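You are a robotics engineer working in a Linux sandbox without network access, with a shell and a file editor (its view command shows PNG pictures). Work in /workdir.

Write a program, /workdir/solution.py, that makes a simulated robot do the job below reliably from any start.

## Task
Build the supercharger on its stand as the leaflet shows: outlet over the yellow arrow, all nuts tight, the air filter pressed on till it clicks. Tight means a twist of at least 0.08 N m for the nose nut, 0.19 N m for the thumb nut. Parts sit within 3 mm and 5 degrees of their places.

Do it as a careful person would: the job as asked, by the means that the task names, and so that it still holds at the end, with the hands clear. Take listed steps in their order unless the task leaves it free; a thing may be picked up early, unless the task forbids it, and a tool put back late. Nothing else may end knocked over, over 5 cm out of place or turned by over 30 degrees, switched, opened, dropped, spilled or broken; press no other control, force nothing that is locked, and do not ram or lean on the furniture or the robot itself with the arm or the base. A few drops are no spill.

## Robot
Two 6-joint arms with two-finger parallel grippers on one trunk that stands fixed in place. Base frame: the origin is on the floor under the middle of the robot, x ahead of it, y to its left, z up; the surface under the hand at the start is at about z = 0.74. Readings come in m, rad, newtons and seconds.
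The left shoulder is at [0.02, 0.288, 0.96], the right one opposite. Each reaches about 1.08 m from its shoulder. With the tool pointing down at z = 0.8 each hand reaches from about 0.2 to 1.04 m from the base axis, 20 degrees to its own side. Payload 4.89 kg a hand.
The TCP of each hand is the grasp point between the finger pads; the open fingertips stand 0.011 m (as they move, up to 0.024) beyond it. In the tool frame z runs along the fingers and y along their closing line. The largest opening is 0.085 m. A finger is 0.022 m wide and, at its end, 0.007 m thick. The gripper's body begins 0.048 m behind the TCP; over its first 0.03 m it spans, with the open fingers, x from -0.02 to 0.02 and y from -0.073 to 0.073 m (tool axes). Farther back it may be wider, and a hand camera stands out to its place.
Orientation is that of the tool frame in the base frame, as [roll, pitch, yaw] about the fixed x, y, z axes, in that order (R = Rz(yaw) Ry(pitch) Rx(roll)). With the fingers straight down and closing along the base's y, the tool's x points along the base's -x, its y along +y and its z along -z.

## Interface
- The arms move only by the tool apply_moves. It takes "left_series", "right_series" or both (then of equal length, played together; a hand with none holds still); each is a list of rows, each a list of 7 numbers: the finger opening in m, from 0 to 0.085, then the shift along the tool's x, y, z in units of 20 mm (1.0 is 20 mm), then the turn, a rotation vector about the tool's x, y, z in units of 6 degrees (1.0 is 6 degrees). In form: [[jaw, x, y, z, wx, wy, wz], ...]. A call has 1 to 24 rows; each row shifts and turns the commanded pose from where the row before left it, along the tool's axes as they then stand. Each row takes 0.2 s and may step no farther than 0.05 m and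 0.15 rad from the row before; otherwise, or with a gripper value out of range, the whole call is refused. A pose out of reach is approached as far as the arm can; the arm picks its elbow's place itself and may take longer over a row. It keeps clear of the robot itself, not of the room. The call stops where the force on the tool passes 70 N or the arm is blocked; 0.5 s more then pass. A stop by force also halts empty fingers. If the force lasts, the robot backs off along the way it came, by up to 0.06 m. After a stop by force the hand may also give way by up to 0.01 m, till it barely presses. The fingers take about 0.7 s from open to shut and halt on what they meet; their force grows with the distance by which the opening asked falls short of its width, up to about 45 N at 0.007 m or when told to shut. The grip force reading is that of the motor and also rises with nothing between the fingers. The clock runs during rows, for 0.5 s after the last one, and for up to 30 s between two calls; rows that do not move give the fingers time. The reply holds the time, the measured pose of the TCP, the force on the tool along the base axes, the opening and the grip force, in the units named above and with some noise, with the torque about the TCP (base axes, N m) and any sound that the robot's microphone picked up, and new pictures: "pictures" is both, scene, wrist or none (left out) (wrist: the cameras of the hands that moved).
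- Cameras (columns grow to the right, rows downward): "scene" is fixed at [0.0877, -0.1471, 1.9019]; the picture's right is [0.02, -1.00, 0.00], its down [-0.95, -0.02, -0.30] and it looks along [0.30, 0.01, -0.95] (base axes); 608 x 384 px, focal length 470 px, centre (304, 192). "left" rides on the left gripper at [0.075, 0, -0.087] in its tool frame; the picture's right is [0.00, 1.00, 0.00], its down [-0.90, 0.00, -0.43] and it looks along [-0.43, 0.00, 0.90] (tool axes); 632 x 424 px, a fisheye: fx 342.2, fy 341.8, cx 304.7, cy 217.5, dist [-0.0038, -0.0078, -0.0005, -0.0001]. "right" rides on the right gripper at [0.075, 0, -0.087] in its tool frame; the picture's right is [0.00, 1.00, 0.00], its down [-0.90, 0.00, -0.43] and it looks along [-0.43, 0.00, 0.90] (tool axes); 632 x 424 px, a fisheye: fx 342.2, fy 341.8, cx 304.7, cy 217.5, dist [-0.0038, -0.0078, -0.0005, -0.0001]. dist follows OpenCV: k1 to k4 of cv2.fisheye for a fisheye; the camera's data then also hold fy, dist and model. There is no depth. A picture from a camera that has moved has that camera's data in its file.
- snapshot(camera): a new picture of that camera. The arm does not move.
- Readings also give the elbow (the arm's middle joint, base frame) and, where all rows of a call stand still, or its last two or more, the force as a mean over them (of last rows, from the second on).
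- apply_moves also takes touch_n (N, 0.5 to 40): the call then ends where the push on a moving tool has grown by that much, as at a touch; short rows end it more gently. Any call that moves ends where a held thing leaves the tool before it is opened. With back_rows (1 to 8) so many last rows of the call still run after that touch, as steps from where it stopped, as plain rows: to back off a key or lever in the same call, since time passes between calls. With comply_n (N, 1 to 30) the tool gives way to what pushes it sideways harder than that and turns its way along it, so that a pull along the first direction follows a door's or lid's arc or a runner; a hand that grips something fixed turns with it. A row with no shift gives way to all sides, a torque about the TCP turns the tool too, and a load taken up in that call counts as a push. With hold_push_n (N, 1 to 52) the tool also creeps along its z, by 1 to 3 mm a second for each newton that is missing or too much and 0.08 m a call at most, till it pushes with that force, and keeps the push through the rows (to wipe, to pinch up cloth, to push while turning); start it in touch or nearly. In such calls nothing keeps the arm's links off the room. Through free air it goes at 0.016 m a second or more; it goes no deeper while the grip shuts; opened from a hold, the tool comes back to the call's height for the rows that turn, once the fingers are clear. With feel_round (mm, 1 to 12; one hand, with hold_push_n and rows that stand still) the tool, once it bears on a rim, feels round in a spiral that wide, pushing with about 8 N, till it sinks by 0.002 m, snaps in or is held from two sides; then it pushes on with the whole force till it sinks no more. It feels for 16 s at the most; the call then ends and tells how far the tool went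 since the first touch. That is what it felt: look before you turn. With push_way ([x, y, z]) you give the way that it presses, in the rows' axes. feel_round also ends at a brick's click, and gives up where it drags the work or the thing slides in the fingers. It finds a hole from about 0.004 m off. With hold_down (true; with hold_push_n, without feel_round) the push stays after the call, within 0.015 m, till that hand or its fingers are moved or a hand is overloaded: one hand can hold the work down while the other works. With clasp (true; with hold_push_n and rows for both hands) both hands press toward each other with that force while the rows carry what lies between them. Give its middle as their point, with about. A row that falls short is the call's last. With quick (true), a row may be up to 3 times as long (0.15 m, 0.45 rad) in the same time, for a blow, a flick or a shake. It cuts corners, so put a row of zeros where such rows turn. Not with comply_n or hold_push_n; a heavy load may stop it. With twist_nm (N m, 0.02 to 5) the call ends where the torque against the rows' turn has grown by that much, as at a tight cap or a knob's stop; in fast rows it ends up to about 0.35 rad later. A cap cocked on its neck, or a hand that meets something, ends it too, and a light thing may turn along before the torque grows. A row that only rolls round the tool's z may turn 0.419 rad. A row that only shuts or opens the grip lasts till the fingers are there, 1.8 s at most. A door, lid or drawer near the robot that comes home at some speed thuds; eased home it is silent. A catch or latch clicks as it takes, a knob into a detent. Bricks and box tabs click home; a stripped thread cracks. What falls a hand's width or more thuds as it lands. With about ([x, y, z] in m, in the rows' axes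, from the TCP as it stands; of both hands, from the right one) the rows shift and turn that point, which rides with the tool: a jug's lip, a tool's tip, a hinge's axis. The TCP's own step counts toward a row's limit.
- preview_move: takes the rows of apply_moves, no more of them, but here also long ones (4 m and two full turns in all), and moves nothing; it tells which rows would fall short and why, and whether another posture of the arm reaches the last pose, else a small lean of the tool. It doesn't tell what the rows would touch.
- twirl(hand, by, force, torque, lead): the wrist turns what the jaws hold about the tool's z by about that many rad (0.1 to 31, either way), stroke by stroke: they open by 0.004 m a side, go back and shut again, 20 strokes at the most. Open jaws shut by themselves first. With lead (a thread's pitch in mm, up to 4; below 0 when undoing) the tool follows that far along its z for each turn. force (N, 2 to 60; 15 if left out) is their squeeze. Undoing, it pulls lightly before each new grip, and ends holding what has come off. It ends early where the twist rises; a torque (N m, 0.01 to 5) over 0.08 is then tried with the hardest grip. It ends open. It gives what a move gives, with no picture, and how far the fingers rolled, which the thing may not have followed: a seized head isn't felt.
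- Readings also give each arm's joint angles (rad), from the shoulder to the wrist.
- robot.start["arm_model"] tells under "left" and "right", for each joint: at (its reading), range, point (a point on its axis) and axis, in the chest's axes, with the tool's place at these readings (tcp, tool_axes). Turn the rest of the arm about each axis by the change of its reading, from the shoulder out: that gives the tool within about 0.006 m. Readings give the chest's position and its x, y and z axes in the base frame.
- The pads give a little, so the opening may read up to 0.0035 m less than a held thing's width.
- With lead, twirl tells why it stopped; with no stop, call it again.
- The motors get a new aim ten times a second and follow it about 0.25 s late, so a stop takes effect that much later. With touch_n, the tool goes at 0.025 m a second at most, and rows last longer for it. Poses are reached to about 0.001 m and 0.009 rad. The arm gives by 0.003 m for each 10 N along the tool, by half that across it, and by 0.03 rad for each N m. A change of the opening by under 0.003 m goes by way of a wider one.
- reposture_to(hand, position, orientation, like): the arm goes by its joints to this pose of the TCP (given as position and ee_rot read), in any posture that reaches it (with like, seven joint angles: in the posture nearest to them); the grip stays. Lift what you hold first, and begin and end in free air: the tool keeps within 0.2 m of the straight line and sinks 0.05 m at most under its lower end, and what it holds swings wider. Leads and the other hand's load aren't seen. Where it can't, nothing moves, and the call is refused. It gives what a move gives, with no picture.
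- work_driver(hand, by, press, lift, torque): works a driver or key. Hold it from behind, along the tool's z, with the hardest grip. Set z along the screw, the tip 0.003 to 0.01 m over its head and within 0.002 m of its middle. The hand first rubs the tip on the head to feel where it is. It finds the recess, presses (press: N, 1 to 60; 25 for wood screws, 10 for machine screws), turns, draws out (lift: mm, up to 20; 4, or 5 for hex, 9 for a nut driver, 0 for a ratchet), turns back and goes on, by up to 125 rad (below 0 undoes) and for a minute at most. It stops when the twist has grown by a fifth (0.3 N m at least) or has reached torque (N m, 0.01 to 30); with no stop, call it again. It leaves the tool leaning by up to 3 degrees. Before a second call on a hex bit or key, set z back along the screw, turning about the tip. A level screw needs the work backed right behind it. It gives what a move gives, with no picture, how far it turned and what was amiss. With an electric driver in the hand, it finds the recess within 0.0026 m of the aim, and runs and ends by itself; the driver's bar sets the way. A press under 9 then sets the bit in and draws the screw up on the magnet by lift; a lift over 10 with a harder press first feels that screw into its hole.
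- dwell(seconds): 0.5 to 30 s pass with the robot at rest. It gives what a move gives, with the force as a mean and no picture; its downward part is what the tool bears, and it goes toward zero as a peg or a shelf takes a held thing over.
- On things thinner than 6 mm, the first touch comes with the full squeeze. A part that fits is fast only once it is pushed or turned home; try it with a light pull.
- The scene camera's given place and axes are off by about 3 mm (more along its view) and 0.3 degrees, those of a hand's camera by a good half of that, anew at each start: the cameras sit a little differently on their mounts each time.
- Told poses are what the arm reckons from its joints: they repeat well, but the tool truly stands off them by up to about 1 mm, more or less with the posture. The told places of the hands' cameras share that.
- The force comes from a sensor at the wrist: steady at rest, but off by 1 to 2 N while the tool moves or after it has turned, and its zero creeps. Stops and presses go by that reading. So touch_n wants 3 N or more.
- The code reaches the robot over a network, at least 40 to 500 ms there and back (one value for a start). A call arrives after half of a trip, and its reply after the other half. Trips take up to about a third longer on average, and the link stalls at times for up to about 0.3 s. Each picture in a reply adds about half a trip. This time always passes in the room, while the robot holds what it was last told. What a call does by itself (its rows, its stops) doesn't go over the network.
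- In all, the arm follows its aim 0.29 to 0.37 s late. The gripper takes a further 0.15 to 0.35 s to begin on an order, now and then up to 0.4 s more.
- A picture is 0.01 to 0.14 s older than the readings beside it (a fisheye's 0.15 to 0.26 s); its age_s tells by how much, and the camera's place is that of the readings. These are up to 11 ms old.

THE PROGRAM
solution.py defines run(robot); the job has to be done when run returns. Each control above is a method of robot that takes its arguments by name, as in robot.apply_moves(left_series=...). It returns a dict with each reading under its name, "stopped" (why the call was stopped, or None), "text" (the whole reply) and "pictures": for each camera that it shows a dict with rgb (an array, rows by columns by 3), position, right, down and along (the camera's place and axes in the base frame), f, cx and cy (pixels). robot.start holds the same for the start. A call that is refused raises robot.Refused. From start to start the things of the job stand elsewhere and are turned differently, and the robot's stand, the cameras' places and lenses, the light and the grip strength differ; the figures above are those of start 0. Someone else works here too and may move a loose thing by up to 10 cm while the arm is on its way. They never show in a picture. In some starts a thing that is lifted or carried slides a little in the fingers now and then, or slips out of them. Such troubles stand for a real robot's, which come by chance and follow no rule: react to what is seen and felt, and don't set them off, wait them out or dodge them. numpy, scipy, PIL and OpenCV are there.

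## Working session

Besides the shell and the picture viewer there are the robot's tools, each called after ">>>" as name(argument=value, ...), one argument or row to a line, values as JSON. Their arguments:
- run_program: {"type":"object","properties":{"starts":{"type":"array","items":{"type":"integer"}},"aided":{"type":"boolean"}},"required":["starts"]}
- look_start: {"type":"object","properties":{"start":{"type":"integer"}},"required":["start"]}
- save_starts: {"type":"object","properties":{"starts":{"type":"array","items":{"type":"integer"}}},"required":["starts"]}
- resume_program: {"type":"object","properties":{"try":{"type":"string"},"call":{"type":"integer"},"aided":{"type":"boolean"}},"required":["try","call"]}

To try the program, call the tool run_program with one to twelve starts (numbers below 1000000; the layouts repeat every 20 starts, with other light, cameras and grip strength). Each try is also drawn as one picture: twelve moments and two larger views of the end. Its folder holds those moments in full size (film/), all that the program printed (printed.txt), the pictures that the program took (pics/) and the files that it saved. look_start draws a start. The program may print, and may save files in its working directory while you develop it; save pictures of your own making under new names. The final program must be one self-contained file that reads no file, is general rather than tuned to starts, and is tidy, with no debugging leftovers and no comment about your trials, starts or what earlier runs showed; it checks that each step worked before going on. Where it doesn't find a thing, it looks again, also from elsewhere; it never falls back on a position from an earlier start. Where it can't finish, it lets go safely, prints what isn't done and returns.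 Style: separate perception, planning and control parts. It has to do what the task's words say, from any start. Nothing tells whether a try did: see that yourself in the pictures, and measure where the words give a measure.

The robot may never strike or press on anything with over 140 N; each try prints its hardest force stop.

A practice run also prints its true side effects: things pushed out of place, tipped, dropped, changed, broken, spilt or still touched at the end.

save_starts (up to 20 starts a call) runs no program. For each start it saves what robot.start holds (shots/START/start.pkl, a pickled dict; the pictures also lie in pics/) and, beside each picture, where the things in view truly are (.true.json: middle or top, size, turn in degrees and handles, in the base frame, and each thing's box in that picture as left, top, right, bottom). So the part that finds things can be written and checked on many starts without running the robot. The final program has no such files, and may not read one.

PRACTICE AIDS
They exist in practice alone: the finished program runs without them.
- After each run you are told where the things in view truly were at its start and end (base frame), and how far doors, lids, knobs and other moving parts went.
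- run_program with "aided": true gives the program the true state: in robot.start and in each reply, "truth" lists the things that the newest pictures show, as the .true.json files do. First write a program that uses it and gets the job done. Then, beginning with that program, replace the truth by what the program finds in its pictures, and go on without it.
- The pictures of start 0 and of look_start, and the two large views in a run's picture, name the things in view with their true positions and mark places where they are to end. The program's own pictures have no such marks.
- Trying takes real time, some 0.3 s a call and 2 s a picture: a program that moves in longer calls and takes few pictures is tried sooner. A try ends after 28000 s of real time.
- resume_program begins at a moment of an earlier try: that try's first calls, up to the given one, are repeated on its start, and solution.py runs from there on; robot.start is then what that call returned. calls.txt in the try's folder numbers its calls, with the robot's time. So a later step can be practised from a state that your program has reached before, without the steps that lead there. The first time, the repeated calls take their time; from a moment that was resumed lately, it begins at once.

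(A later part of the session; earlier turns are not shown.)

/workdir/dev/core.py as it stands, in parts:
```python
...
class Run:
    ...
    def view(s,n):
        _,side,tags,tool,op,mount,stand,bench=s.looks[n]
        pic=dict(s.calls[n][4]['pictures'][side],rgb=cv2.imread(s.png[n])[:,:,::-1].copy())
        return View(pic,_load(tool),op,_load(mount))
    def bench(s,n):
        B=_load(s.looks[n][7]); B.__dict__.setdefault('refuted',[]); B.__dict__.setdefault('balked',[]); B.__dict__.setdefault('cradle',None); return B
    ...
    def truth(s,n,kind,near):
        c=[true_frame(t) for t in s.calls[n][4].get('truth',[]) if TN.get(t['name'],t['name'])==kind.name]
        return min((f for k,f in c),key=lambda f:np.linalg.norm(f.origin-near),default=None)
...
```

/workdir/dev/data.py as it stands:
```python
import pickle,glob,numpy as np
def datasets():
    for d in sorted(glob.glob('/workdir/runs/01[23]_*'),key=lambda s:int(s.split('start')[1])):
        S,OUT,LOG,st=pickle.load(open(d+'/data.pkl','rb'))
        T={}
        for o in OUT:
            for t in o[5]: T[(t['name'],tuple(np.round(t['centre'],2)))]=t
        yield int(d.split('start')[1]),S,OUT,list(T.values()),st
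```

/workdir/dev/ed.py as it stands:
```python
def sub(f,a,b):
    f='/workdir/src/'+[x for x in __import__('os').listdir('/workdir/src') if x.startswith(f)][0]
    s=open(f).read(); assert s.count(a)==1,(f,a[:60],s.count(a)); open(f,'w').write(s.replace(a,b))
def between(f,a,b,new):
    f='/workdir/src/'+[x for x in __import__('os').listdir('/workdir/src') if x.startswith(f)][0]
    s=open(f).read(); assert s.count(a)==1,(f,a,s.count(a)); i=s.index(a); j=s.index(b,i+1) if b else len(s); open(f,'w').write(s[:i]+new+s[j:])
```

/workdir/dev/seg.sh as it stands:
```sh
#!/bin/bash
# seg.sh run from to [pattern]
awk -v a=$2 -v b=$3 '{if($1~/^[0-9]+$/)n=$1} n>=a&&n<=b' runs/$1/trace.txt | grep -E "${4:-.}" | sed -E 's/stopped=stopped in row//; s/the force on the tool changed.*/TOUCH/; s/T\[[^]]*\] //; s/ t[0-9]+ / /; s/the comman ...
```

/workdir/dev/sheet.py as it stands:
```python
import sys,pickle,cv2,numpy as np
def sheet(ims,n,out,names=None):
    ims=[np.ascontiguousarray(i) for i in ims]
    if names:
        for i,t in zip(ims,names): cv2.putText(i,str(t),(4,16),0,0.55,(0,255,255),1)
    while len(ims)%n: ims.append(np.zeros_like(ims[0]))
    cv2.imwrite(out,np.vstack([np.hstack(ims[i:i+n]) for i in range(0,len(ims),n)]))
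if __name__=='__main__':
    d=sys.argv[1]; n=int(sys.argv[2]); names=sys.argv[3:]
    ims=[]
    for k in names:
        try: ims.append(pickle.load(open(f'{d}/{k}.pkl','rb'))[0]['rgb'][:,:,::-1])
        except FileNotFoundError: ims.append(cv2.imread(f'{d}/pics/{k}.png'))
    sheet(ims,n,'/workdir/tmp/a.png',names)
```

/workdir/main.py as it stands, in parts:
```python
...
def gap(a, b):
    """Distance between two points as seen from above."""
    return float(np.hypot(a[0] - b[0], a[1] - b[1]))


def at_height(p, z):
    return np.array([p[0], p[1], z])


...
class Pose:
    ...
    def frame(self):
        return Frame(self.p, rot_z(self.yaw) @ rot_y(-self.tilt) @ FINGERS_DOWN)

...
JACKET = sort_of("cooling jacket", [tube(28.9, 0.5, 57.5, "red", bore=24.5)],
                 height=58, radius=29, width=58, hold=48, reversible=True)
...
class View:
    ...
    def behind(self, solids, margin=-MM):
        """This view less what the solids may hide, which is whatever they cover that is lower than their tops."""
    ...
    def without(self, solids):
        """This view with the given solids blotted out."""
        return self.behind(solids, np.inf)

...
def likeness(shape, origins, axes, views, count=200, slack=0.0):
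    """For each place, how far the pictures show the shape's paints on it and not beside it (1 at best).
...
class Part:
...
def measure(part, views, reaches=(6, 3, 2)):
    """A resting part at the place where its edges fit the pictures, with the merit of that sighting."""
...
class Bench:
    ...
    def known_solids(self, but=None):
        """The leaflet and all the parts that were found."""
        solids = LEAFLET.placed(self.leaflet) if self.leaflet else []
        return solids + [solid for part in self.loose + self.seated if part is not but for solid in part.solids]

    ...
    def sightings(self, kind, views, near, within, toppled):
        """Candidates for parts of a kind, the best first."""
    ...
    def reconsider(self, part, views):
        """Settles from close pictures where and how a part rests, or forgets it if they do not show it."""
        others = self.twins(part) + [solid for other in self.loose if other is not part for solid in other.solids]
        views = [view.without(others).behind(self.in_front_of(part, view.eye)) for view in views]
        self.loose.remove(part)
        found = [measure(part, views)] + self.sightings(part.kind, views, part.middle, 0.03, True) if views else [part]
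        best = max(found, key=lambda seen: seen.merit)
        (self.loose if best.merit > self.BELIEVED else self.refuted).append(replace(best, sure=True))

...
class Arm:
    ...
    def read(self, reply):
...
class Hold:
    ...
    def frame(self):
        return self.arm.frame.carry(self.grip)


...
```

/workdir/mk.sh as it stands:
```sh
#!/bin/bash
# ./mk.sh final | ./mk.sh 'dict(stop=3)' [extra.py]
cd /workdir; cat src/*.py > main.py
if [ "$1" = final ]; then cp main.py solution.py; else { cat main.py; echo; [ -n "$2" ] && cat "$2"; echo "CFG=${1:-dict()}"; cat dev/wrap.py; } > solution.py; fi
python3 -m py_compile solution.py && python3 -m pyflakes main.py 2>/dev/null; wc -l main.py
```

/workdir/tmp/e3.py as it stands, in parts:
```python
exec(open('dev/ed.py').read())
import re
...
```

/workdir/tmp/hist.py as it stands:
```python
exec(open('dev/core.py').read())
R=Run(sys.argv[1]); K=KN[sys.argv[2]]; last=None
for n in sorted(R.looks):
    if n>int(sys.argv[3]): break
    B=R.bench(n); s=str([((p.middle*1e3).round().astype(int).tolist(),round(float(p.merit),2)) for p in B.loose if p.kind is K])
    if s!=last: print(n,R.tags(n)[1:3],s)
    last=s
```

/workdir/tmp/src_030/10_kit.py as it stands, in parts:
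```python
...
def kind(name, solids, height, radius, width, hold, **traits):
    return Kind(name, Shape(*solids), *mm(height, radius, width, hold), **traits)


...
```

>>> run_program(
  starts=[42,46,47,51,53,55,56,58],
  aided=true,
)

```text
start 42: the program ran to its end; ended at 1290 s after 825 calls; force stops 0; side effects: none; picture: runs/032_start42/film.png
truly, at the start (base frame, m): rotor middle [0.625, 0.165, 0.822], turned -90.0 degrees; stator middle [0.413, 0.12, 0.765], turned -28.0 degrees; cooling jacket middle [0.505, 0.198, 0.769], turned 180.0 degrees; long spacer middle [0.589, -0.017, 0.777], turned -54.0 degrees; long spacer middle [0.729, 0.28, 0.767], turned 159.0 degrees; long spacer middle [0.566, 0.239, 0.767], turned 77.0 degrees; long spacer middle [0.535, 0.124, 0.746], turned 7.0 degrees; back plate middle [0.502, 0.422, 0.749], turned -107.0 degrees; sealed bearing middle [0.335, 0.299, 0.746], turned 22.0 degrees; seal ring middle [0.36, 0.21, 0.748], turned 93.0 degrees; shaft collar middle [0.411, -0.06, 0.745], turned 169.0 degrees; compressor wheel middle [0.366, 0.006, 0.753], turned 175.0 degrees; volute middle [0.54, -0.286, 0.775], turned -90.0 degrees; outlet coupler middle [0.39, -0.16, 0.763], turned 90.0 degrees; nose nut middle [0.432, -0.261, 0.75], turned -68.0 degrees; thumb nut middle [0.564, -0.141, 0.748], turned 138.0 degrees
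truly, at the end (base frame, m): rotor middle [0.54, 0.0, 0.814], turned -94.0 degrees; long spacer middle [0.469, 0.0, 0.793], turned -77.0 degrees; long spacer middle [0.611, 0.0, 0.793], turned 124.0 degrees; long spacer middle [0.54, 0.071, 0.793], turned 34.0 degrees; long spacer middle [0.54, -0.071, 0.793], turned -59.0 degrees; back plate middle [0.54, 0.0, 0.83], turned -180.0 degrees; sealed bearing middle [0.54, 0.0, 0.833], turned -15.0 degrees; seal ring middle [0.54, 0.0, 0.837], turned 63.0 degrees; shaft collar middle [0.54, 0.0, 0.844], turned -170.0 degrees; compressor wheel middle [0.54, 0.0, 0.862], turned 161.0 degrees; volute middle [0.54, -0.016, 0.864], turned -90.0 degrees; outlet coupler middle [0.493, -0.099, 0.847], turned -57.0 degrees; nose nut middle [0.54, 0.0, 0.885], turned -24.0 degrees; thumb nut middle [0.469, 0.0, 0.873], turned 24.0 degrees; thumb nut middle [0.54, 0.071, 0.873], turned 142.0 degrees; thumb nut middle [0.54, -0.071, 0.873], turned 40.0 degrees
823 All the steps of the leaflet were carried out.

start 46: the program ran to its end; ended at 1182 s after 765 calls; force stops 0; side effects: none; picture: runs/032_start46/film.png
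truly, at the start (base frame, m): rotor middle [0.525, 0.115, 0.822], turned -90.0 degrees; stator middle [0.426, 0.117, 0.765], turned 68.0 degrees; cooling jacket middle [0.319, 0.223, 0.769], turned 175.0 degrees; long spacer middle [0.671, 0.35, 0.767], turned 129.0 degrees; long spacer middle [0.367, 0.156, 0.767], turned -140.0 degrees; long spacer middle [0.309, -0.025, 0.767], turned 89.0 degrees; long spacer middle [0.317, -0.055, 0.746], turned -116.0 degrees; back plate middle [0.365, 0.41, 0.749], turned 86.0 degrees; sealed bearing middle [0.314, 0.018, 0.746], turned 111.0 degrees; seal ring middle [0.232, 0.049, 0.748], turned -135.0 degrees; shaft collar middle [0.3, 0.113, 0.745], turned 66.0 degrees; compressor wheel middle [0.272, -0.099, 0.753], turned -57.0 degrees; volute middle [0.539, -0.432, 0.775], turned -163.0 degrees; outlet coupler middle [0.29, -0.21, 0.763], turned 90.0 degrees; nose nut middle [0.572, -0.088, 0.75], turned 84.0 degrees; thumb nut middle [0.363, -0.293, 0.748], turned 84.0 degrees
truly, at the end (base frame, m): rotor middle [0.44, -0.05, 0.814], turned -94.0 degrees; cooling jacket middle [0.44, -0.05, 0.792], turned 146.0 degrees; long spacer middle [0.511, -0.05, 0.793], turned 95.0 degrees; long spacer middle [0.44, 0.021, 0.793], turned -146.0 degrees; long spacer middle [0.369, -0.05, 0.793], turned 89.0 degrees; long spacer middle [0.44, -0.121, 0.793], turned 126.0 degrees; back plate middle [0.439, -0.05, 0.83], turned 0.0 degrees; sealed bearing middle [0.439, -0.05, 0.833], turned 86.0 degrees; seal ring middle [0.439, -0.05, 0.837], turned -135.0 degrees; shaft collar middle [0.439, -0.05, 0.844], turned 79.0 degrees; compressor wheel middle [0.439, -0.05, 0.862], turned -35.0 degrees; volute middle [0.44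, -0.065, 0.864], turned -90.0 degrees; outlet coupler middle [0.394, -0.148, 0.847], turned 32.0 degrees; thumb nut middle [0.511, -0.05, 0.873], turned 74.0 degrees; thumb nut middle [0.369, -0.05, 0.873], turned 164.0 degrees; thumb nut middle [0.44, 0.021, 0.873], turned -16.0 degrees
763 All the steps of the leaflet were carried out.

start 47: the program ran to its end; ended at 1262 s after 778 calls; force stops 0; side effects: none; picture: runs/032_start47/film.png
truly, at the start (base frame, m): rotor middle [0.675, 0.115, 0.822], turned -90.0 degrees; stator middle [0.571, 0.097, 0.765], turned -88.0 degrees; cooling jacket middle [0.475, 0.087, 0.769], turned -77.0 degrees; long spacer middle [0.766, 0.347, 0.767], turned 63.0 degrees; long spacer middle [0.721, -0.043, 0.767], turned 119.0 degrees; long spacer middle [0.741, -0.002, 0.767], turned 62.0 degrees; long spacer middle [0.696, 0.224, 0.775], turned 87.0 degrees; back plate middle [0.54, 0.283, 0.749], turned -55.0 degrees; sealed bearing middle [0.376, 0.318, 0.746], turned 34.0 degrees; seal ring middle [0.411, -0.004, 0.748], turned 158.0 degrees; shaft collar middle [0.725, 0.133, 0.745], turned 104.0 degrees; compressor wheel middle [0.44, -0.098, 0.753], turned -11.0 degrees; volute middle [0.642, -0.376, 0.775], turned -12.0 degrees; outlet coupler middle [0.44, -0.21, 0.763], turned 90.0 degrees; nose nut middle [0.725, -0.182, 0.75], turned -62.0 degrees; thumb nut middle [0.491, -0.413, 0.748], turned -6.0 degrees
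truly, at the end (base frame, m): rotor middle [0.59, -0.05, 0.814], turned -94.0 degrees; cooling jacket middle [0.59, -0.05, 0.792], turned -92.0 degrees; long spacer middle [0.661, -0.05, 0.793], turned 35.0 degrees; long spacer middle [0.59, -0.121, 0.793], turned 125.0 degrees; long spacer middle [0.519, -0.05, 0.793], turned 64.0 degrees; long spacer middle [0.59, 0.021, 0.793], turned 56.0 degrees; back plate middle [0.59, -0.05, 0.83], turned -90.0 degrees; sealed bearing middle [0.59, -0.05, 0.833], turned 22.0 degrees; seal ring middle [0.59, -0.05, 0.837], turned 144.0 degrees; shaft collar middle [0.59, -0.05, 0.844], turned 87.0 degrees; compressor wheel middle [0.59, -0.05, 0.862], turned 0.0 degrees; volute middle [0.59, -0.066, 0.864], turned -90.0 degrees; outlet coupler middle [0.544, -0.149, 0.847], turned -3.0 degrees; nose nut middle [0.59, -0.05, 0.885], turned -48.0 degrees; thumb nut middle [0.661, -0.05, 0.873], turned 1.0 degrees; thumb nut middle [0.59, -0.121, 0.873], turned 174.0 degrees
776 All the steps of the leaflet were carried out.

start 51: the program ran to its end; ended at 1438 s after 854 calls; force stops 0; side effects: none; picture: runs/032_start51/film.png
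truly, at the start (base frame, m): rotor middle [0.575, 0.065, 0.822], turned -90.0 degrees; stator middle [0.497, 0.045, 0.765], turned -124.0 degrees; cooling jacket middle [0.388, 0.059, 0.769], turned 178.0 degrees; long spacer middle [0.55, 0.294, 0.767], turned 136.0 degrees; long spacer middle [0.342, 0.129, 0.767], turned 128.0 degrees; long spacer middle [0.452, -0.162, 0.777], turned -144.0 degrees; long spacer middle [0.508, -0.047, 0.777], turned -158.0 degrees; back plate middle [0.405, 0.264, 0.749], turned 71.0 degrees; sealed bearing middle [0.318, 0.078, 0.746], turned -140.0 degrees; seal ring middle [0.336, -0.058, 0.748], turned -81.0 degrees; shaft collar middle [0.381, -0.136, 0.745], turned -161.0 degrees; compressor wheel middle [0.314, -0.139, 0.753], turned 89.0 degrees; volute middle [0.534, -0.432, 0.775], turned -80.0 degrees; outlet coupler middle [0.34, -0.26, 0.763], turned 90.0 degrees; nose nut middle [0.253, -0.181, 0.75], turned -179.0 degrees; thumb nut middle [0.624, -0.101, 0.748], turned 117.0 degrees
truly, at the end (base frame, m): rotor middle [0.49, -0.1, 0.814], turned -94.0 degrees; long spacer middle [0.561, -0.1, 0.793], turned 110.0 degrees; long spacer middle [0.49, -0.171, 0.793], turned 113.0 degrees; long spacer middle [0.49, -0.029, 0.793], turned -141.0 degrees; long spacer middle [0.419, -0.1, 0.793], turned -118.0 degrees; back plate middle [0.49, -0.1, 0.83], turned 0.0 degrees; sealed bearing middle [0.49, -0.099, 0.833], turned -149.0 degrees; seal ring middle [0.49, -0.099, 0.837], turned -81.0 degrees; shaft collar middle [0.49, -0.099, 0.844], turned -152.0 degrees; compressor wheel middle [0.49, -0.099, 0.862], turned 89.0 degrees; volute middle [0.49, -0.115, 0.864], turned -90.0 degrees; outlet coupler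 middle [0.444, -0.198, 0.847], turned -180.0 degrees; nose nut middle [0.49, -0.1, 0.885], turned 165.0 degrees; thumb nut middle [0.49, -0.171, 0.873], turned 111.0 degrees; thumb nut middle [0.419, -0.1, 0.873], turned -35.0 degrees; thumb nut middle [0.561, -0.1, 0.873], turned -24.0 degrees
852 All the steps of the leaflet were carried out.

start 53: the program ran to its end; ended at 1414 s after 796 calls; force stops 0; side effects: none; picture: runs/032_start53/film.png
truly, at the start (base frame, m): rotor middle [0.625, 0.215, 0.822], turned -90.0 degrees; stator middle [0.42, 0.098, 0.765], turned 125.0 degrees; cooling jacket middle [0.43, 0.204, 0.769], turned -86.0 degrees; long spacer middle [0.661, 0.286, 0.767], turned -149.0 degrees; long spacer middle [0.649, -0.046, 0.767], turned 34.0 degrees; long spacer middle [0.688, 0.228, 0.767], turned 1.0 degrees; long spacer middle [0.496, -0.069, 0.767], turned -92.0 degrees; back plate middle [0.481, 0.37, 0.749], turned -40.0 degrees; sealed bearing middle [0.67, 0.186, 0.746], turned 63.0 degrees; seal ring middle [0.334, 0.129, 0.748], turned -17.0 degrees; shaft collar middle [0.318, 0.328, 0.745], turned -93.0 degrees; compressor wheel middle [0.512, -0.131, 0.753], turned 75.0 degrees; volute middle [0.594, -0.296, 0.775], turned 168.0 degrees; outlet coupler middle [0.39, -0.11, 0.763], turned 90.0 degrees; nose nut middle [0.681, -0.008, 0.75], turned -137.0 degrees; thumb nut middle [0.364, -0.291, 0.748], turned 72.0 degrees
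truly, at the end (base frame, m): rotor middle [0.54, 0.05, 0.814], turned -94.0 degrees; long spacer middle [0.611, 0.05, 0.793], turned -177.0 degrees; long spacer middle [0.54, -0.021, 0.793], turned 8.0 degrees; long spacer middle [0.54, 0.121, 0.793], turned -28.0 degrees; long spacer middle [0.469, 0.05, 0.793], turned -77.0 degrees; back plate middle [0.54, 0.05, 0.83], turned -90.0 degrees; sealed bearing middle [0.54, 0.05, 0.833], turned 65.0 degrees; seal ring middle [0.54, 0.05, 0.837], turned -32.0 degrees; shaft collar middle [0.54, 0.05, 0.844], turned -135.0 degrees; compressor wheel middle [0.54, 0.05, 0.862], turned 90.0 degrees; volute middle [0.54, 0.035, 0.864], turned -90.0 degrees; outlet coupler middle [0.494, -0.048, 0.847], turned -1.0 degrees; nose nut middle [0.54, 0.05, 0.885], turned -124.0 degrees; thumb nut middle [0.611, 0.05, 0.873], turned 63.0 degrees; thumb nut middle [0.54, -0.021, 0.873], turned 155.0 degrees; thumb nut middle [0.54, 0.121, 0.873], turned 130.0 degrees
794 All the steps of the leaflet were carried out.

start 55: the program ran to its end; ended at 1368 s after 848 calls; force stops 0; side effects: none; picture: runs/032_start55/film.png
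truly, at the start (base frame, m): rotor middle [0.675, 0.115, 0.822], turned -90.0 degrees; stator middle [0.736, 0.287, 0.765], turned -127.0 degrees; cooling jacket middle [0.5, 0.098, 0.769], turned -79.0 degrees; long spacer middle [0.611, 0.074, 0.746], turned 7.0 degrees; long spacer middle [0.708, -0.044, 0.767], turned -57.0 degrees; long spacer middle [0.558, 0.002, 0.777], turned 92.0 degrees; long spacer middle [0.611, -0.128, 0.777], turned -59.0 degrees; back plate middle [0.54, 0.262, 0.749], turned -49.0 degrees; sealed bearing middle [0.385, 0.214, 0.746], turned 84.0 degrees; seal ring middle [0.367, 0.034, 0.748], turned 109.0 degrees; shaft collar middle [0.437, 0.022, 0.745], turned 102.0 degrees; compressor wheel middle [0.402, -0.066, 0.753], turned 79.0 degrees; volute middle [0.661, -0.392, 0.775], turned -150.0 degrees; outlet coupler middle [0.44, -0.21, 0.763], turned 90.0 degrees; nose nut middle [0.418, -0.375, 0.75], turned 161.0 degrees; thumb nut middle [0.467, -0.292, 0.748], turned 90.0 degrees
truly, at the end (base frame, m): rotor middle [0.59, -0.05, 0.814], turned -94.0 degrees; long spacer middle [0.59, -0.121, 0.793], turned -55.0 degrees; long spacer middle [0.519, -0.05, 0.793], turned -83.0 degrees; long spacer middle [0.661, -0.05, 0.793], turned 29.0 degrees; long spacer middle [0.59, 0.021, 0.793], turned -13.0 degrees; back plate middle [0.591, -0.05, 0.83], turned -90.0 degrees; sealed bearing middle [0.59, -0.05, 0.833], turned 80.0 degrees; seal ring middle [0.591, -0.05, 0.837], turned 94.0 degrees; shaft collar middle [0.59, -0.05, 0.844], turned 110.0 degrees; compressor wheel middle [0.59, -0.05, 0.862], turned 83.0 degrees; volute middle [0.59, -0.066, 0.864], turned -90.0 degrees; outlet coupler middle [0.544,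 -0.149, 0.847], turned 1.0 degrees; nose nut middle [0.59, -0.05, 0.885], turned -159.0 degrees; thumb nut middle [0.59, 0.021, 0.873], turned 169.0 degrees; thumb nut middle [0.661, -0.05, 0.873], turned -159.0 degrees; thumb nut middle [0.519, -0.05, 0.873], turned 10.0 degrees
846 All the steps of the leaflet were carried out.

start 56: the program ran to its end; ended at 1257 s after 769 calls; force stops 0; side effects: none; picture: runs/032_start56/film.png
truly, at the start (base frame, m): rotor middle [0.575, 0.065, 0.822], turned -90.0 degrees; stator middle [0.652, 0.286, 0.765], turned -137.0 degrees; cooling jacket middle [0.302, 0.035, 0.769], turned -98.0 degrees; long spacer middle [0.513, 0.053, 0.767], turned -137.0 degrees; long spacer middle [0.318, 0.142, 0.767], turned 99.0 degrees; long spacer middle [0.629, 0.219, 0.746], turned 99.0 degrees; long spacer middle [0.646, -0.038, 0.767], turned -114.0 degrees; back plate middle [0.43, 0.352, 0.749], turned 166.0 degrees; sealed bearing middle [0.45, 0.072, 0.746], turned 8.0 degrees; seal ring middle [0.311, -0.079, 0.748], turned 80.0 degrees; shaft collar middle [0.387, 0.142, 0.745], turned -114.0 degrees; compressor wheel middle [0.41, -0.243, 0.753], turned -176.0 degrees; volute middle [0.539, -0.382, 0.775], turned -91.0 degrees; outlet coupler middle [0.34, -0.26, 0.763], turned 90.0 degrees; nose nut middle [0.374, -0.153, 0.75], turned 164.0 degrees; thumb nut middle [0.299, -0.369, 0.748], turned 4.0 degrees
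truly, at the end (base frame, m): rotor middle [0.49, -0.1, 0.814], turned -94.0 degrees; cooling jacket middle [0.49, -0.1, 0.792], turned -99.0 degrees; long spacer middle [0.49, -0.029, 0.793], turned -142.0 degrees; long spacer middle [0.561, -0.1, 0.793], turned 95.0 degrees; long spacer middle [0.49, -0.171, 0.793], turned 81.0 degrees; long spacer middle [0.419, -0.1, 0.793], turned -122.0 degrees; back plate middle [0.49, -0.1, 0.83], turned 90.0 degrees; sealed bearing middle [0.49, -0.1, 0.833], turned 3.0 degrees; seal ring middle [0.49, -0.1, 0.837], turned 95.0 degrees; shaft collar middle [0.49, -0.1, 0.844], turned -145.0 degrees; compressor wheel middle [0.49, -0.1, 0.862], turned 170.0 degrees; volute middle [0.491, -0.116, 0.864], turned -90.0 degrees; outlet coupler middle [0.444, -0.198, 0.847], turned -63.0 degrees; nose nut middle [0.49, -0.1, 0.886], turned 178.0 degrees; thumb nut middle [0.49, -0.029, 0.873], turned 64.0 degrees; thumb nut middle [0.561, -0.1, 0.873], turned 70.0 degrees
767 All the steps of the leaflet were carried out.

start 58: the program ran to its end; ended at 1556 s after 819 calls; force stops 0; side effects: none; picture: runs/032_start58/film.png
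truly, at the start (base frame, m): rotor middle [0.625, 0.265, 0.822], turned -90.0 degrees; stator middle [0.486, 0.299, 0.765], turned -90.0 degrees; cooling jacket middle [0.693, 0.52, 0.769], turned -47.0 degrees; long spacer middle [0.552, 0.361, 0.767], turned -116.0 degrees; long spacer middle [0.72, 0.131, 0.767], turned -96.0 degrees; long spacer middle [0.571, 0.226, 0.746], turned 151.0 degrees; long spacer middle [0.619, 0.158, 0.777], turned 15.0 degrees; back plate middle [0.368, 0.5, 0.749], turned -113.0 degrees; sealed bearing middle [0.408, 0.327, 0.746], turned -57.0 degrees; seal ring middle [0.345, 0.258, 0.748], turned 101.0 degrees; shaft collar middle [0.703, 0.392, 0.745], turned -121.0 degrees; compressor wheel middle [0.369, 0.042, 0.753], turned -26.0 degrees; volute middle [0.596, -0.277, 0.775], turned -66.0 degrees; outlet coupler middle [0.39, -0.06, 0.763], turned 90.0 degrees; nose nut middle [0.682, -0.101, 0.75], turned 50.0 degrees; thumb nut middle [0.385, -0.199, 0.748], turned -147.0 degrees
truly, at the end (base frame, m): rotor middle [0.54, 0.1, 0.814], turned -94.0 degrees; cooling jacket middle [0.54, 0.1, 0.792], turned -19.0 degrees; long spacer middle [0.611, 0.1, 0.793], turned -143.0 degrees; long spacer middle [0.54, 0.171, 0.793], turned -99.0 degrees; long spacer middle [0.54, 0.029, 0.793], turned 169.0 degrees; long spacer middle [0.469, 0.1, 0.793], turned 68.0 degrees; back plate middle [0.54, 0.1, 0.83], turned -180.0 degrees; seal ring middle [0.541, 0.1, 0.837], turned 146.0 degrees; compressor wheel middle [0.54, 0.1, 0.862], turned -26.0 degrees; volute middle [0.54, 0.085, 0.864], turned -90.0 degrees; outlet coupler middle [0.493, 0.002, 0.847], turned 111.0 degrees; nose nut middle [0.54, 0.1, 0.885], turned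 65.0 degrees; thumb nut middle [0.611, 0.1, 0.873], turned -172.0 degrees; thumb nut middle [0.469, 0.1, 0.873], turned -1.0 degrees; thumb nut middle [0.54, 0.171, 0.873], turned 119.0 degrees; thumb nut middle [0.54, 0.029, 0.873], turned -15.0 degrees
116 cooling jacket: it is no longer where it was
136 cooling jacket: the fingers did not get hold of it
817 All the steps of the leaflet were carried out.
```

```bash
cd /workdir; sort -n tmp/mem.txt | tail -1; awk 'NR%15==1{printf "%s ",$1}' tmp/mem.txt; echo; pkill -f "seq 1 600"; python3 dev/tr.py 032 | cut -c1-620; for s in 42 46 47 51 53 55 56 58; do echo -n "$s: "; grep 'twist' runs/032_start$s/trace.txt | awk '{printf "%s ", $2}'; grep -o 'heard=.*' runs/032_start$s/trace.txt | tr '\n' ' '; echo; done
```

```text
2555 1428
354 695 1927 2460 2446 2459 2461 2492 2503 2488 2504 2506 2521 2523 2530 2540 2543 2308 1779 1760 667 
## 032_start42 == done 20 call 823 t1285 real 271
  1 rotor lt0>0 85:FR sl-1.2/0 se.79+1.3  @89
  7 spacer lt39>-51 243:grip d[-0.2, 0.3, -0.2] s0.25 err[-0.5, 1.1, 0.8] t90 sl19.6/19 se.88-1.2  @254
  9 bearin lt0>0 305:FR sl5.5/7 se.68+1.8  @309
  10 seal lt0>0 322:grip d[0.1, -0.1, -0.5] s0.25 err[-3.1, 1.6, 0.5] t0 326:grip d[-0.1, -0.2, -1.8] s0.26 err[-2.8, 1.0, 2.1] t0 sl-0.1/0 se.91+1.0  @334
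  14 volute rt0>0 464:grip d[-6.4, -0.3, 0.8] s0.53 err[5.0, -14.2, 0.1] t6 469:FR sl-1.0/0 se.78-0.2  @473
  15 thumb rt0>0 sl7.0/6 tw0.28 se.88+1.1 SEAT  -46.8 -141.4 -125.  @541
  16 thumb rt0>0 sl6.8/6 tw0.33 se.80+1.2 SEAT   24.1 -212.4 -125.  @614
  18 thumb rt24>24 sl6.6/6 tw0.28 se.87+0.9 SEAT -70.8  70.6   0.  @770
  open: 823:"All the steps of the leaflet were carried out."
## 032_start46 == done 20 call 763 t1178 real 239
  1 rotor lt0>0 56:FR 58:FR sl-1.2/0 se.78-0.5  @62
  5 spacer lt0>0 150:grip d[-0.6, 0.0, -3.5] s0.97 err[-2.0, -0.3, 3.0] t1 154:grip d[-1.1, 0.1, 1.7] s0.92 err[-0.7, 0.0, 2.4] t1 sl6.2/5 se.92+0.8  @161
  7 spacer rt-39>51 206:grip d[1.2, -0.0, -1.5] s0.82 err[-0.9, 0.9, 3.0] t90 sl16.8/18 se.93-1.4  @218
  8 back lt0>0 sl-0.1/0 se.67+0.4  @245
  16 thumb rt0>0 sl6.5/6 tw0.35 se.87+1.4 SEAT  71.  -70.9  -0.  @580
  17 thumb rt0>0 sl6.6/6 tw0.30 se.94+0.3 SEAT 141.7   0.4  -0.  @645
  18 thumb rt-24>-24 sl6.5/6 tw0.26 se.90+0.8 SEAT 70.5 71.1 -0.  @711
  open: 763:"All the steps of the leaflet were carried out."
## 032_start47 == done 20 call 776 t1258 real 254
  1 rotor lt0>0 58:FR sl-0.4/0 se.78+0.0  @62
  16 thumb rt0>0 sl6.1/6 tw0.28 se.93+1.3 SEAT  71.4 -71.3  -0.  @582
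  17 thumb rt0>0 sl6.1/6 tw0.29 se.99+1.7 SEAT 142.3  -0.2  -0.  @648
  18 thumb rt0>0 sl6.2/6 tw0.33 se.84+1.2 SEAT 71.2 70.7 -0.  @721
  open: 776:"All the steps of the leaflet were carried out."
## 032_start51 == done 20 call 852 t1434 real 287
  1 rotor lt0>0 116:FR 118:FR sl-1.9/0 se.89+0.3  @122
  8 back lt0>0 sl0.6/0 se.66+0.0  @299
  15 thumb rt0>0 511:grip d[-0.5, -0.1, 3.1] s0.77 err[-61.3, -20.4, 160.4] t0 sl6.6/6 tw0.31 se.83+0.6 SEAT   62.9   -1.3 -125.  @567
  16 thumb rt-8>-8 sl6.7/6 tw0.30 se.88-0.2 SEAT  133.9  -72.3 -125.  @647
  17 thumb rt0>0 sl6.8/6 tw0.33 se.88+0.2 SEAT  204.9   -1.3 -125.  @727
  open: 852:"All the steps of the leaflet were carried out."
## 032_start53 == done 20 call 794 t1409 real 270
  1 rotor lt0>0 58:FR sl0.4/0 se.81-0.6  @62
  15 thumb rt0>0 453:grip d[-0.1, 0.1, 2.5] s0.82 err[0.2, -0.6, -0.1] t0 sl6.3/6 tw0.30 se.88+0.8  @515
  16 thumb rt0>0 sl6.2/6 tw0.32 se.87+0.5 SEAT  71.  -71.1   0.  @593
  17 thumb rt0>0 sl6.5/6 tw0.30 se.86+0.7 SEAT 142.   -0.1   0.  @667
  18 thumb rt0>0 sl6.5/6 tw0.30 se.86+1.0 SEAT 71.  70.9  0.  @741
  open: 794:"All the steps of the leaflet were carried out."
## 032_start55 == done 20 call 846 t1362 real 265
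  1 rotor lt0>0 116:FR sl-0.0/0 se.84-1.4  @120
  7 spacer rt-39>51 266:grip d[-2.7, 0.1, 3.2] s0.80 err[3.1, -0.2, -2.9] t90 270:grip d[3.6, -0.3, -3.5] s0.90 err[0.5, -0.9, -0.3] t0 275:FR sl20.0/20 se.89-0.1  @280
  9 bearin lt0>0 sl7.4/8 se.61-0.8  @333
  11 shaft lt0>0 sl3.9/4 se.63-0.0  @385
  15 thumb rt0>0 sl6.2/6 tw0.28 se.87+0.4 SEAT -194.6 -241.5 -125.  @577
  16 thumb rt0>0 sl6.2/6 tw0.22 tw0.28 se.82-0.1  @655
  17 thumb rt0>0 sl6.4/6 tw0.28 se.81+0.2 SEAT 70.4 71.2  0.  @728
  18 thumb rt24>24 sl6.8/6 tw0.32 se.91+0.4 SEAT  -0.4 142.4   0.  @794
  19 outlet rt-15>-15 817:FR sl1.8/0 se.76+0.4  @823
  open: 846:"All the steps of the leaflet were carried out."
## 032_start56 == done 20 call 767 t1253 real 243
  1 rotor lt0>0 59:FR 61:FR sl-1.2/0 se.82+0.8  @64
  4 spacer lt0>0 sl7.8/8 se.00+3.2  @142
  8 back lt0>0 sl-0.2/0 se.66+1.0  @240
  15 thumb rt0>0 443:grip d[0.1, 0.1, -0.3] s0.80 err[37.7, -48.9, 0.8] t0 sl6.7/6 tw0.29 se.90+1.9 SEAT -262.2 -268.8 -125.  @499
  17 thumb rt0>0 sl6.9/6 tw0.28 se.90+1.4 SEAT 70.8 71.1 -0.  @643
  18 thumb rt-16>-16 667:FR sl9.3/6 tw0.30 se.90+1.7 SEAT  -0.2 142.2  -0.  @714
  open: 767:"All the steps of the leaflet were carried out."
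## 032_start58 == done 20 call 817 t1550 real 270
  1 rotor lt0>0 79:FR sl-0.4/0 se.84+0.1  @83
  3 coolin lt0>0 116:"cooling jacket: it is no longer where it was" 136:"cooling jacket: the fingers did not get hold of it" sl11.2/11 se.90+0.3  @170
  7 spacer lt-51>39 263:grip d[1.6, 0.2, -1.1] s0.60 err[-0.7, 1.1, 2.3] t90 sl46.1/47 se.92+1.3  @276
  16 thumb rt0>0 sl6.6/6 tw0.28 se.85+0.5 SEAT  70.7 -71.3  -0.  @630
  17 thumb rt0>0 sl6.3/6 tw0.29 se.84+0.0 SEAT 141.9  -0.4  -0.  @694
  18 thumb rt8>8 sl6.3/6 tw0.30 se.95+0.8 SEAT 71.  70.7 -0.  @764
  open: 817:"All the steps of the leaflet were carried out."
42: 0.20 0.28 0.33 0.26 0.28 heard=snap 
46: 0.18 0.30 0.35 0.30 0.26 heard=snap 
47: 0.18 0.32 0.28 0.29 0.33 heard=snap 
51: 0.25 0.31 0.30 0.33 0.27 heard=snap 
53: 0.20 0.30 0.32 0.30 0.30 heard=snap 
55: 0.18 0.28 0.22 0.28 0.28 0.32 heard=snap 
56: 0.20 0.29 0.30 0.28 0.30 heard=snap 
58: 0.19 0.28 0.28 0.29 0.30 heard=snap 
```

```bash
cd /workdir; cat dev/drops.py; python3 tmp/hist.py 032_start58 "cooling jacket" 170 2>&1 | cut -c1-200 | tail; W=130 dev/seg.sh 032_start58 108 150 'check|PRINT|plan|shut|feel'; for r in 028_start19 028_start3 028_start8 028_start1 028_start5 028_start17; do grep -B1 "slipped" runs/$r/trace.txt | cut -c1-130; done
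```

```text
def drops(job,rec):
    job.survey(); B=job.bench; rng=np.random.default_rng(int(abs(B.stand.origin[0])*1e7)%99991)
    def state(kind,near):
        t=_truth_of(rec,kind,near); return t and '%s tilt %s'%(np.array(t['centre'])*1e3,t['tilt'])
    for kind in CFG['kinds']:
        kind=_KN[kind]; step=[s for s in LEAFLET_STEPS if s.kind is kind][0]
        try:
            parts=[p for p in B.loose if p.kind is kind]
            if not parts: continue
            plan,views=job.approach([parts[rng.integers(len(parts))]],step.on(B.stand)); hold=job.pick(plan,views); arm=job.arm
            h=rng.uniform(.05,.15); tilt=rng.uniform(20,35)*DEG; before=[p.middle for p in B.loose if p.kind is kind]
            arm.move(arm.pose.shifted(h*UP)); arm.move(replace(arm.pose,tilt=tilt if arm.reach.allows(replace(arm.pose,tilt=tilt)) else 0.))
            arm.set_jaws(hold.width+8*MM); arm.let_go()
            rec.note('## DROP',kind.name,'h %.0f tilt %.0f from'%(h*1e3,tilt/DEG),hold.part.middle*1e3,'call',rec.n)
        except (Setback,rec.Refused) as e:
            rec.note('## PICK FAILED',kind.name,e); job.recover(kind,e); job.keep_track(kind); continue
        done=False
        for i in range(6):
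            try:
                job.keep_track(kind)
                new=[p for p in B.loose if p.kind is kind and all(gap(p.middle,q)>.008 for q in before)]
                if not new: rec.note('## not found',kind.name,state(kind,hold.part.middle)); continue
                p=new[0]; rec.note('## has',kind.name,p.middle*1e3,'axis z %.0f merit %.2f'%(p.frame.axes[2,2],p.merit),'true',state(kind,p.middle),'call',rec.n)
                if Spare(kind,Frame(),0).quarters_off(p.frame)==0 and any(ranked_plans(B,job.reaches,[p],step.on(B.stand),None)):
                    done=True; break
                job.set_aside([p])
            except (Setback,rec.Refused) as e: job.recover(kind,e)
        rec.note('## RESULT',kind.name,'ok' if done else 'FAILED',state(kind,p.middle) if done else '','call',rec.n); pickle.dump((rec.log,rec.looks),open('log.pkl','wb'))
    if CFG.get('perch'): perch(job,rec,rng)

def perch(job,rec,rng):
    B=job.bench; step=LEAFLET_STEPS[0]
    plan,views=job.approach([p for p in B.loose if p.kind is ROTOR],step.on(B.stand)); arm=job.arm
    seat,place=step.on(arm.stand),arm.stand.carry(B.stand.relative(plan.place)); hold=job.pick(plan,views); home=job.carry(hold,seat,place)
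    def st():
        arm.look(); t=_truth_of(rec,ROTOR,place.origin); c=(np.array(t['centre'])-place.origin-UP*.072)*1e3; return c,t['tilt']
    for k in range(CFG['perch']):
        arm.feel(home.shifted(.004*UP),6)
        z=(arm.frame.origin-home.p)[2]*1e3; off=[0,4,7][k%3]*MM*heading(rng.uniform(0,6.28))
        if z>5.5: arm.move(arm.pose.shifted(off),stride=2*MM)
        z2=(arm.frame.origin-home.p)[2]*1e3; arm.let_go(); c,t=st(); out='## PERCH z %.1f %.1f off %.0f released %s tilt %s'%(z,z2,np.linalg.norm(off)*1e3,c,t)
        y0=arm.reach.bearing(place.origin)
        for i,yaw in enumerate((y0,y0+90*DEG,y0-45*DEG,y0+45*DEG)):
            if c[2]<3: break
            g=pinch(place.origin+(ROTOR.hold+.008)*UP,yaw,0.,.01); arm.jaws=.034; arm.go(g.shifted(.03*UP)); arm.go(g)
            arm.set_jaws(.0125 if k%2 else .007); c,t=st(); out+=' | %s %s'%('loose' if k%2 else 'shut',c); arm.set_jaws(.034); c,t=st(); out+=' open %s %s'%(c,t)
        rec.note(out)
        if c[2]>3: break
        home=pinch(place.origin+ROTOR.hold*UP,y0,0.,.01); arm.jaws=arm.spread=.022; arm.go(home.shifted(.04*UP)); arm.go(home)
        if not arm.shut_on(.01): break
        arm.move(arm.pose.shifted(.012*UP),stride=4*MM); home=home.shifted(.8*MM*heading(rng.uniform(0,6.28))); arm.move(home.shifted(.012*UP))
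8 ['look_at', 'look_over_half'] []
38 ['look_at', 'approach'] [([694, 521, 769], 0.56)]
127 ['look_at', 'approach'] [([733, 485, 769], 0.28)]
141 ['look_at', 'look_round'] [([734, 485, 769], 0.28)]
147 ['look_at', 'approach'] [([734, 486, 769], 0.53)]
158 ['pick', 'transfer'] [([734, 487, 769], 0.53)]
162 ['check_grip', 'carry'] []
 plan cooling jacket left yaw 15 tilt 0 > yaw -45 tilt 0
 check cooling jacket True 0.50 moved 0.6 [0.8 0.7 0. ]
 check shaft collar True 0.91 moved 0.8 [-0.1 -0.6 0. ]
 plan cooling jacket left yaw 15 tilt 0 > yaw -45 tilt 0
 check cooling jacket False 0.56 moved 0.0 [-38.6 35. 0. ]
 PRINT cooling jacket: it is no longer where it was
 plan cooling jacket left yaw -29 tilt 39 > yaw 31 tilt -51
 check shaft collar True 0.83 moved 0.4 [ 0.1 -0.2 0. ]
 check cooling jacket True 0.09 moved 1.6 [-0.7 -2. 0. ]
 plan cooling jacket left yaw -29 tilt 39 > yaw 31 tilt -51
 check cooling jacket True 0.23 moved 0.4 [ 0.6 -0.5 0. ]
133 move<feel<pick l n14 p[707.9 499.1 780.4] F[-0.5 -0.1 -0.1] o70.4
136 set_jaws<shut_on<pick l n1 p[707.9 499.1 780.6] F[ 0.4 -0.3 0.3] o54.4
 PRINT cooling jacket: the fingers did not get hold of it
 plan cooling jacket left yaw 15 tilt 0 > yaw 45 tilt 0
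 check cooling jacket True 0.46 moved 0.5 [0.6 0.7 0. ]
 check shaft collar True 0.81 moved 0.8 [-0.3 -0.3 0. ]
 plan cooling jacket left yaw 15 tilt 0 > yaw 45 tilt 0
322 t598 move<go<travel l n8 p[814.1  44.2 938.9] F[-0.6  1.  -1. ] T[-150  -80  -10] o15.9 stopped=stopped in row 8 (left hand): 
   PRINT bearing: it slipped in the fingers
97 t199 move<carry<fit l n3 p[541.4 128.9 830.6] F[ 0.3  0.4 -0.5] T[-70  50 -10] o38.4
   PRINT stator: it slipped in the fingers
125 t202 move<carry<fit l n3 p[420.1 201.2 837.9] F[-0.1  0.1 -0.1] T[-30 -10 -10] o48.5
   PRINT cooling jacket: it slipped in the fingers
```

```bash
cd /workdir; W=130 dev/seg.sh 032_start58 114 148 'look<|PRINT' ; sed -n '/class Run/,$p' dev/core.py | head -50; grep -n "^def " dev/core.py
```

```text
116 look<pick<transfer
 PRINT cooling jacket: it is no longer where it was
121 look<look_at<look_round
123 look<look_at<look_round
127 look<look_at<approach
131 look<pick<transfer
 PRINT cooling jacket: the fingers did not get hold of it
141 look<look_at<look_round
143 look<look_at<look_round
147 look<look_at<approach
class Run:
    def __init__(s,d):
        s.d=sorted(glob.glob(f'/workdir/runs/{d}*'))[0]; s.name=s.d.split('/')[-1]; s.log,looks=pickle.load(open(s.d+'/log.pkl','rb'))
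        s.looks={l[0]:l for l in looks if l[1]!='grip'}; s.grips={l[0]:(KN[l[2]],_load(l[3]),_load(l[4])) for l in looks if l[1]=='grip'}; s.calls={l[0]:l for l in s.log}
        pngs=sorted((f for f in glob.glob(s.d+'/pics/*.png') if '/000_' not in f and 'scene' not in f),key=lambda f:int(f.split('/')[-1].split('_')[0]))
        snaps=[l[0] for l in s.log if l[1]=='snapshot' and l[3]['camera']!='scene']; s.png=dict(zip(snaps[::-1],pngs[::-1]))
    def view(s,n):
        _,side,tags,tool,op,mount,stand,bench=s.looks[n]
        pic=dict(s.calls[n][4]['pictures'][side],rgb=cv2.imread(s.png[n])[:,:,::-1].copy())
        return View(pic,_load(tool),op,_load(mount))
    def bench(s,n):
        B=_load(s.looks[n][7]); B.__dict__.setdefault('refuted',[]); B.__dict__.setdefault('balked',[]); B.__dict__.setdefault('cradle',None); return B
    def stand(s,n): return _load(s.looks[n][6])
    def tags(s,n): return s.looks[n][2]
    def truth(s,n,kind,near):
        c=[true_frame(t) for t in s.calls[n][4].get('truth',[]) if TN.get(t['name'],t['name'])==kind.name]
        return min((f for k,f in c),key=lambda f:np.linalg.norm(f.origin-near),default=None)
def runs(pat):
    for d in sorted(glob.glob(f'/workdir/runs/{pat}*')):
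        yield Run(d.split('/')[-1])
def survey_data(R):
    n,j=pickle.load(open(R.d+'/ck00.pkl','rb')); j=_load(j)
    T=[true_frame(t) for t in pickle.load(open(R.d+'/start.pkl','rb'))['truth'] if t['name'] in TN or t['name'] in KN]
    V=[R.view(m).remounted(j.arms[R.looks[m][1]].mount) for m in sorted(R.looks) if m<=n]
    return j,T,V
def reaches_of(R):
    s0=pickle.load(open(R.d+'/start.pkl','rb')); return {s:Reach(s0['arm_model'][s],np.array(s0['chest position'])) for s in ('right','left')}
9:def true_frame(t):
15:def crop(v,P,half,n=300,shapes=(),gamma=.75):
24:def overlay(v,shapes):
31:def dviews(OUT): return [View(o[2],Frame(o[3],o[4]),.085) for o in OUT]
32:def cviews(n,OUT):
36:def prim_report(items):
60:def benches(want=()):
85:def runs(pat):
88:def survey_data(R):
93:def reaches_of(R):
```

```bash
cd /workdir; rm -f tmp/a.png; sed -n 9,30p dev/core.py | cut -c1-220; cat > tmp/j1.py <<'EOF'
exec(open('dev/core.py').read())
R=Run('032_start58'); V=[R.view(n) for n in (121,123)]; B=R.bench(123); P=np.array([.734,.486,.769])
T=R.truth(123,JACKET,P); print(T.origin,T.axes[2,2])
near=at_height(R.view(116).tool.origin,B.top)
views=[v.without(B.known_solids()).behind(B.fixtures) for v in V]
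print('truth merit',measure(Part(JACKET,T),views).merit,likeness(JACKET.shape,T.origin[None],T.axes,views), 'inside',B.outline.find_simplex(T.origin[:2]),B.outline.points)
for p in B.sightings(JACKET,views,near,.2,True): print(p.middle*1e3,p.frame.axes[2,2],p.merit)
print([ (p.kind.name,p.middle*1e3) for p in B.refuted])
cv2.imwrite('tmp/a.png',np.hstack([cv2.cvtColor(v.picture['rgb'],cv2.COLOR_RGB2BGR) for v in V]))
EOF
python3 tmp/j1.py
```

```text
def true_frame(t):
    k=KN[TN.get(t['name'],t['name'])]; c=np.array(t['centre']); yaw=t['yaw']*DEG
    if t['tilt']>45 or k is COUPLER:
        A=rot_z(yaw)@LYING; return k,Frame(c-A[:,2]*k.height/2,A)
    if k is VOLUTE: c=c-.0145*heading(yaw)
    return k,Frame(at_height(c,t['foot_top_z'][0]),rot_z(yaw))
def crop(v,P,half,n=300,shapes=(),gamma=.75):
    uv=v.project(np.array(P)); h=half*342/np.linalg.norm(P-v.eye); s=2*h/n
    M=np.array([[s,0,uv[0]-h],[0,s,uv[1]-h]])
    im=cv2.warpAffine(v.picture['rgb'][:,:,::-1].copy(),M,(n,n),flags=cv2.INTER_CUBIC|cv2.WARP_INVERSE_MAP)
    im=((im/255.)**gamma*255).astype(np.uint8)
    for sh,f in shapes:
        p,_=sh.edges(f.to_local(v.eye))
        for q in (v.project(f.to_world(p))-(uv-h))/s: cv2.circle(im,tuple((q*8).astype(int)),6,(255,255,0),-1,cv2.LINE_AA,3)
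    return im
def overlay(v,shapes):
    im=v.picture['rgb'][:,:,::-1].copy()
    for sh,f in shapes:
        p,_=sh.edges(f.to_local(v.eye))
        for q in v.project(f.to_world(p)):
            if abs(q).max()<2000: cv2.circle(im,tuple(np.round(q).astype(int)),0,(255,255,0),-1)
    return im
[0.73 0.49 0.74] 1.0
truth merit 0.5658526482758219 [0.67] inside 0 [[ 0.28 -0.53]
 [ 1.01 -0.53]
 [ 1.01  0.73]
 [ 0.28  0.73]]
[733.27 486.13 769.01] 1.0 0.6817461083435499
[732.95 485.99 769.01] 6.123233995736766e-17 0.17831655884114975
[741.06 492.75 769.01] 6.123233995736766e-17 0.15379628830991257
[771.34 530.4  769.01] 1.0 0.01515430863476484
[]
```

View /workdir/tmp/a.png

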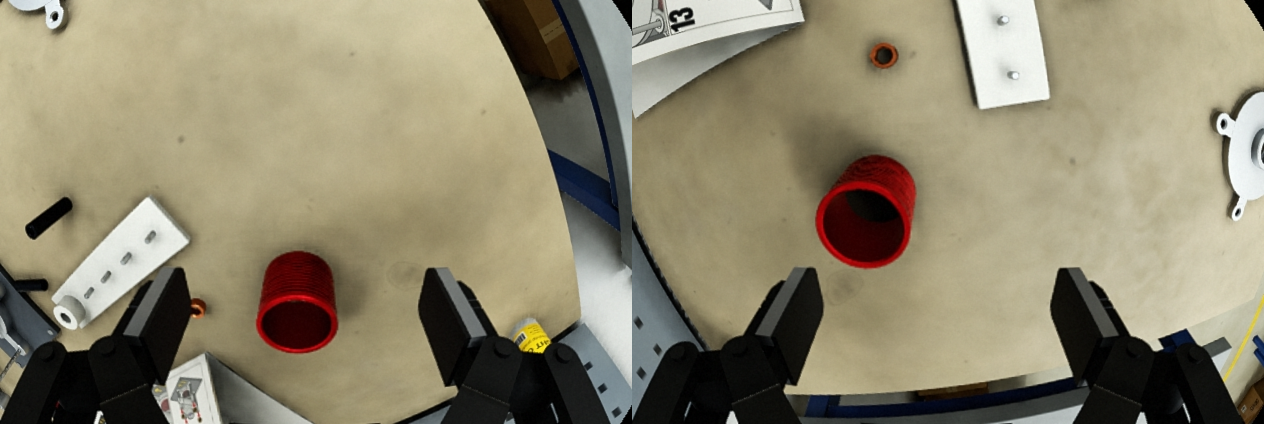

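```bash
cd /workdir; cat > tmp/e4.py <<'EOF'
exec(open('dev/ed.py').read())
sub('30','''        found = [measure(part, views)] + self.sightings(part.kind, views, part.middle, 0.03, True) if views else [part]
        best = max(found, key=lambda seen: seen.merit)
''','''        best = measure(part, views) if views else part
        for _ in range(2):
            near = best.middle
            best = max([best] + self.sightings(part.kind, views, near, 0.03, True), key=lambda seen: seen.merit)
            if gap(best.middle, near) < 0.015:
                break
''')
EOF
python3 tmp/e4.py; ./mk.sh final; cat > tmp/j2.py <<'EOF'
exec(open('dev/core.py').read())
R=Run('032_start58'); V=[R.view(n) for n in (121,123)]; B=R.bench(123)
p=[p for p in B.loose if p.kind is JACKET][0]; B.reconsider(p,V); print([(p.middle*1e3,p.frame.axes[2,2],p.merit) for p in B.loose if p.kind is JACKET])
EOF
python3 tmp/j2.py; for r in 022 025 026 027 028; do grep -H -B1 "slipped" runs/${r}_*/trace.txt | grep -v "PRINT\|^--" | sed -E 's/ F\[.*//; s/runs.//; s/.trace.txt-/ /' | cut -c1-110; done;  grep -h "slipped" runs/02[2-8]_*/trace.txt | tr '\n' ' ' | sed 's/PRINT//g; s/it slipped in the fingers//g; s/  */ /g'
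```

```text
2101 main.py
[(array([733.12, 485.88, 769.01]), np.float64(1.0), np.float64(0.6698034628356496))]
022_start10 79 t139 move<travel<carry l n3 p[644.3 175.1 830.2]
022_start19 54 t117 move<go<travel l n1 p[839.6   0.9 909.7]
025_start13 125 t250 move<carry<fit l n3 p[660.6 285.7 836.5]
025_start36 355 t613 move<carry<fit r n3 p[ 411.3 -243.8  789.8]
025_start36 660 t1200 move<travel<carry r n3 p[ 321.2 -155.5  932.3]
026_start4 100 t214 move<carry<fit r n3 p[ 719.6 -219.8  796.6]
026_start4 198 t408 move<travel<carry l n3 p[591.7 168.3 906.4]
026_start4 442 t894 move<drops<run l n2 p[358.9 275.5 851.8]
026_start4/trace.txt:## PICK FAILED bearing it slipped in the fingers
026_start5 387 t626 move<travel<carry r n12 p[660.1 -19.3 857.5]
026_start8 835 t1684 move<drops<run l n3 p[700.8 281.4 919.6]
026_start8/trace.txt:## PICK FAILED cooling jacket it slipped in the fingers
026_start8 881 t1759 move<drops<run l n2 p[458.5 331.8 832.9]
026_start8/trace.txt:## PICK FAILED back plate it slipped in the fingers
027_start18 138 t258 move<drops<run l n5 p[720.7 132.4 907.4]
027_start18/trace.txt:## PICK FAILED spacer it slipped in the fingers
027_start18 196 t340 move<drops<run r n2 p[ 339.  -116.4  821.5]
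027_start18/trace.txt:## PICK FAILED thumb nut it slipped in the fingers
027_start7 224 t478 move<travel<carry r n2 p[747.2 -66.2 883.2]
028_start19 322 t598 move<go<travel l n8 p[814.1  44.2 938.9]
028_start5 125 t202 move<carry<fit l n3 p[420.1 201.2 837.9]
028_start8 97 t199 move<carry<fit l n3 p[541.4 128.9 830.6]
 stator: it slipped out of the fingers rotor: it slipped out of the fingers spacer: compressor wheel: thumb nut: thumb nut: thumb nut: ## PICK FAILED bearing bearing: spacer: ## PICK FAILED cooling jacket cooling jacket: ## PICK FAILED back plate back plate: ## PICK FAILED spacer spacer: ## PICK FAILED thumb nut thumb nut: spacer: bearing: cooling jacket: stator: 
```

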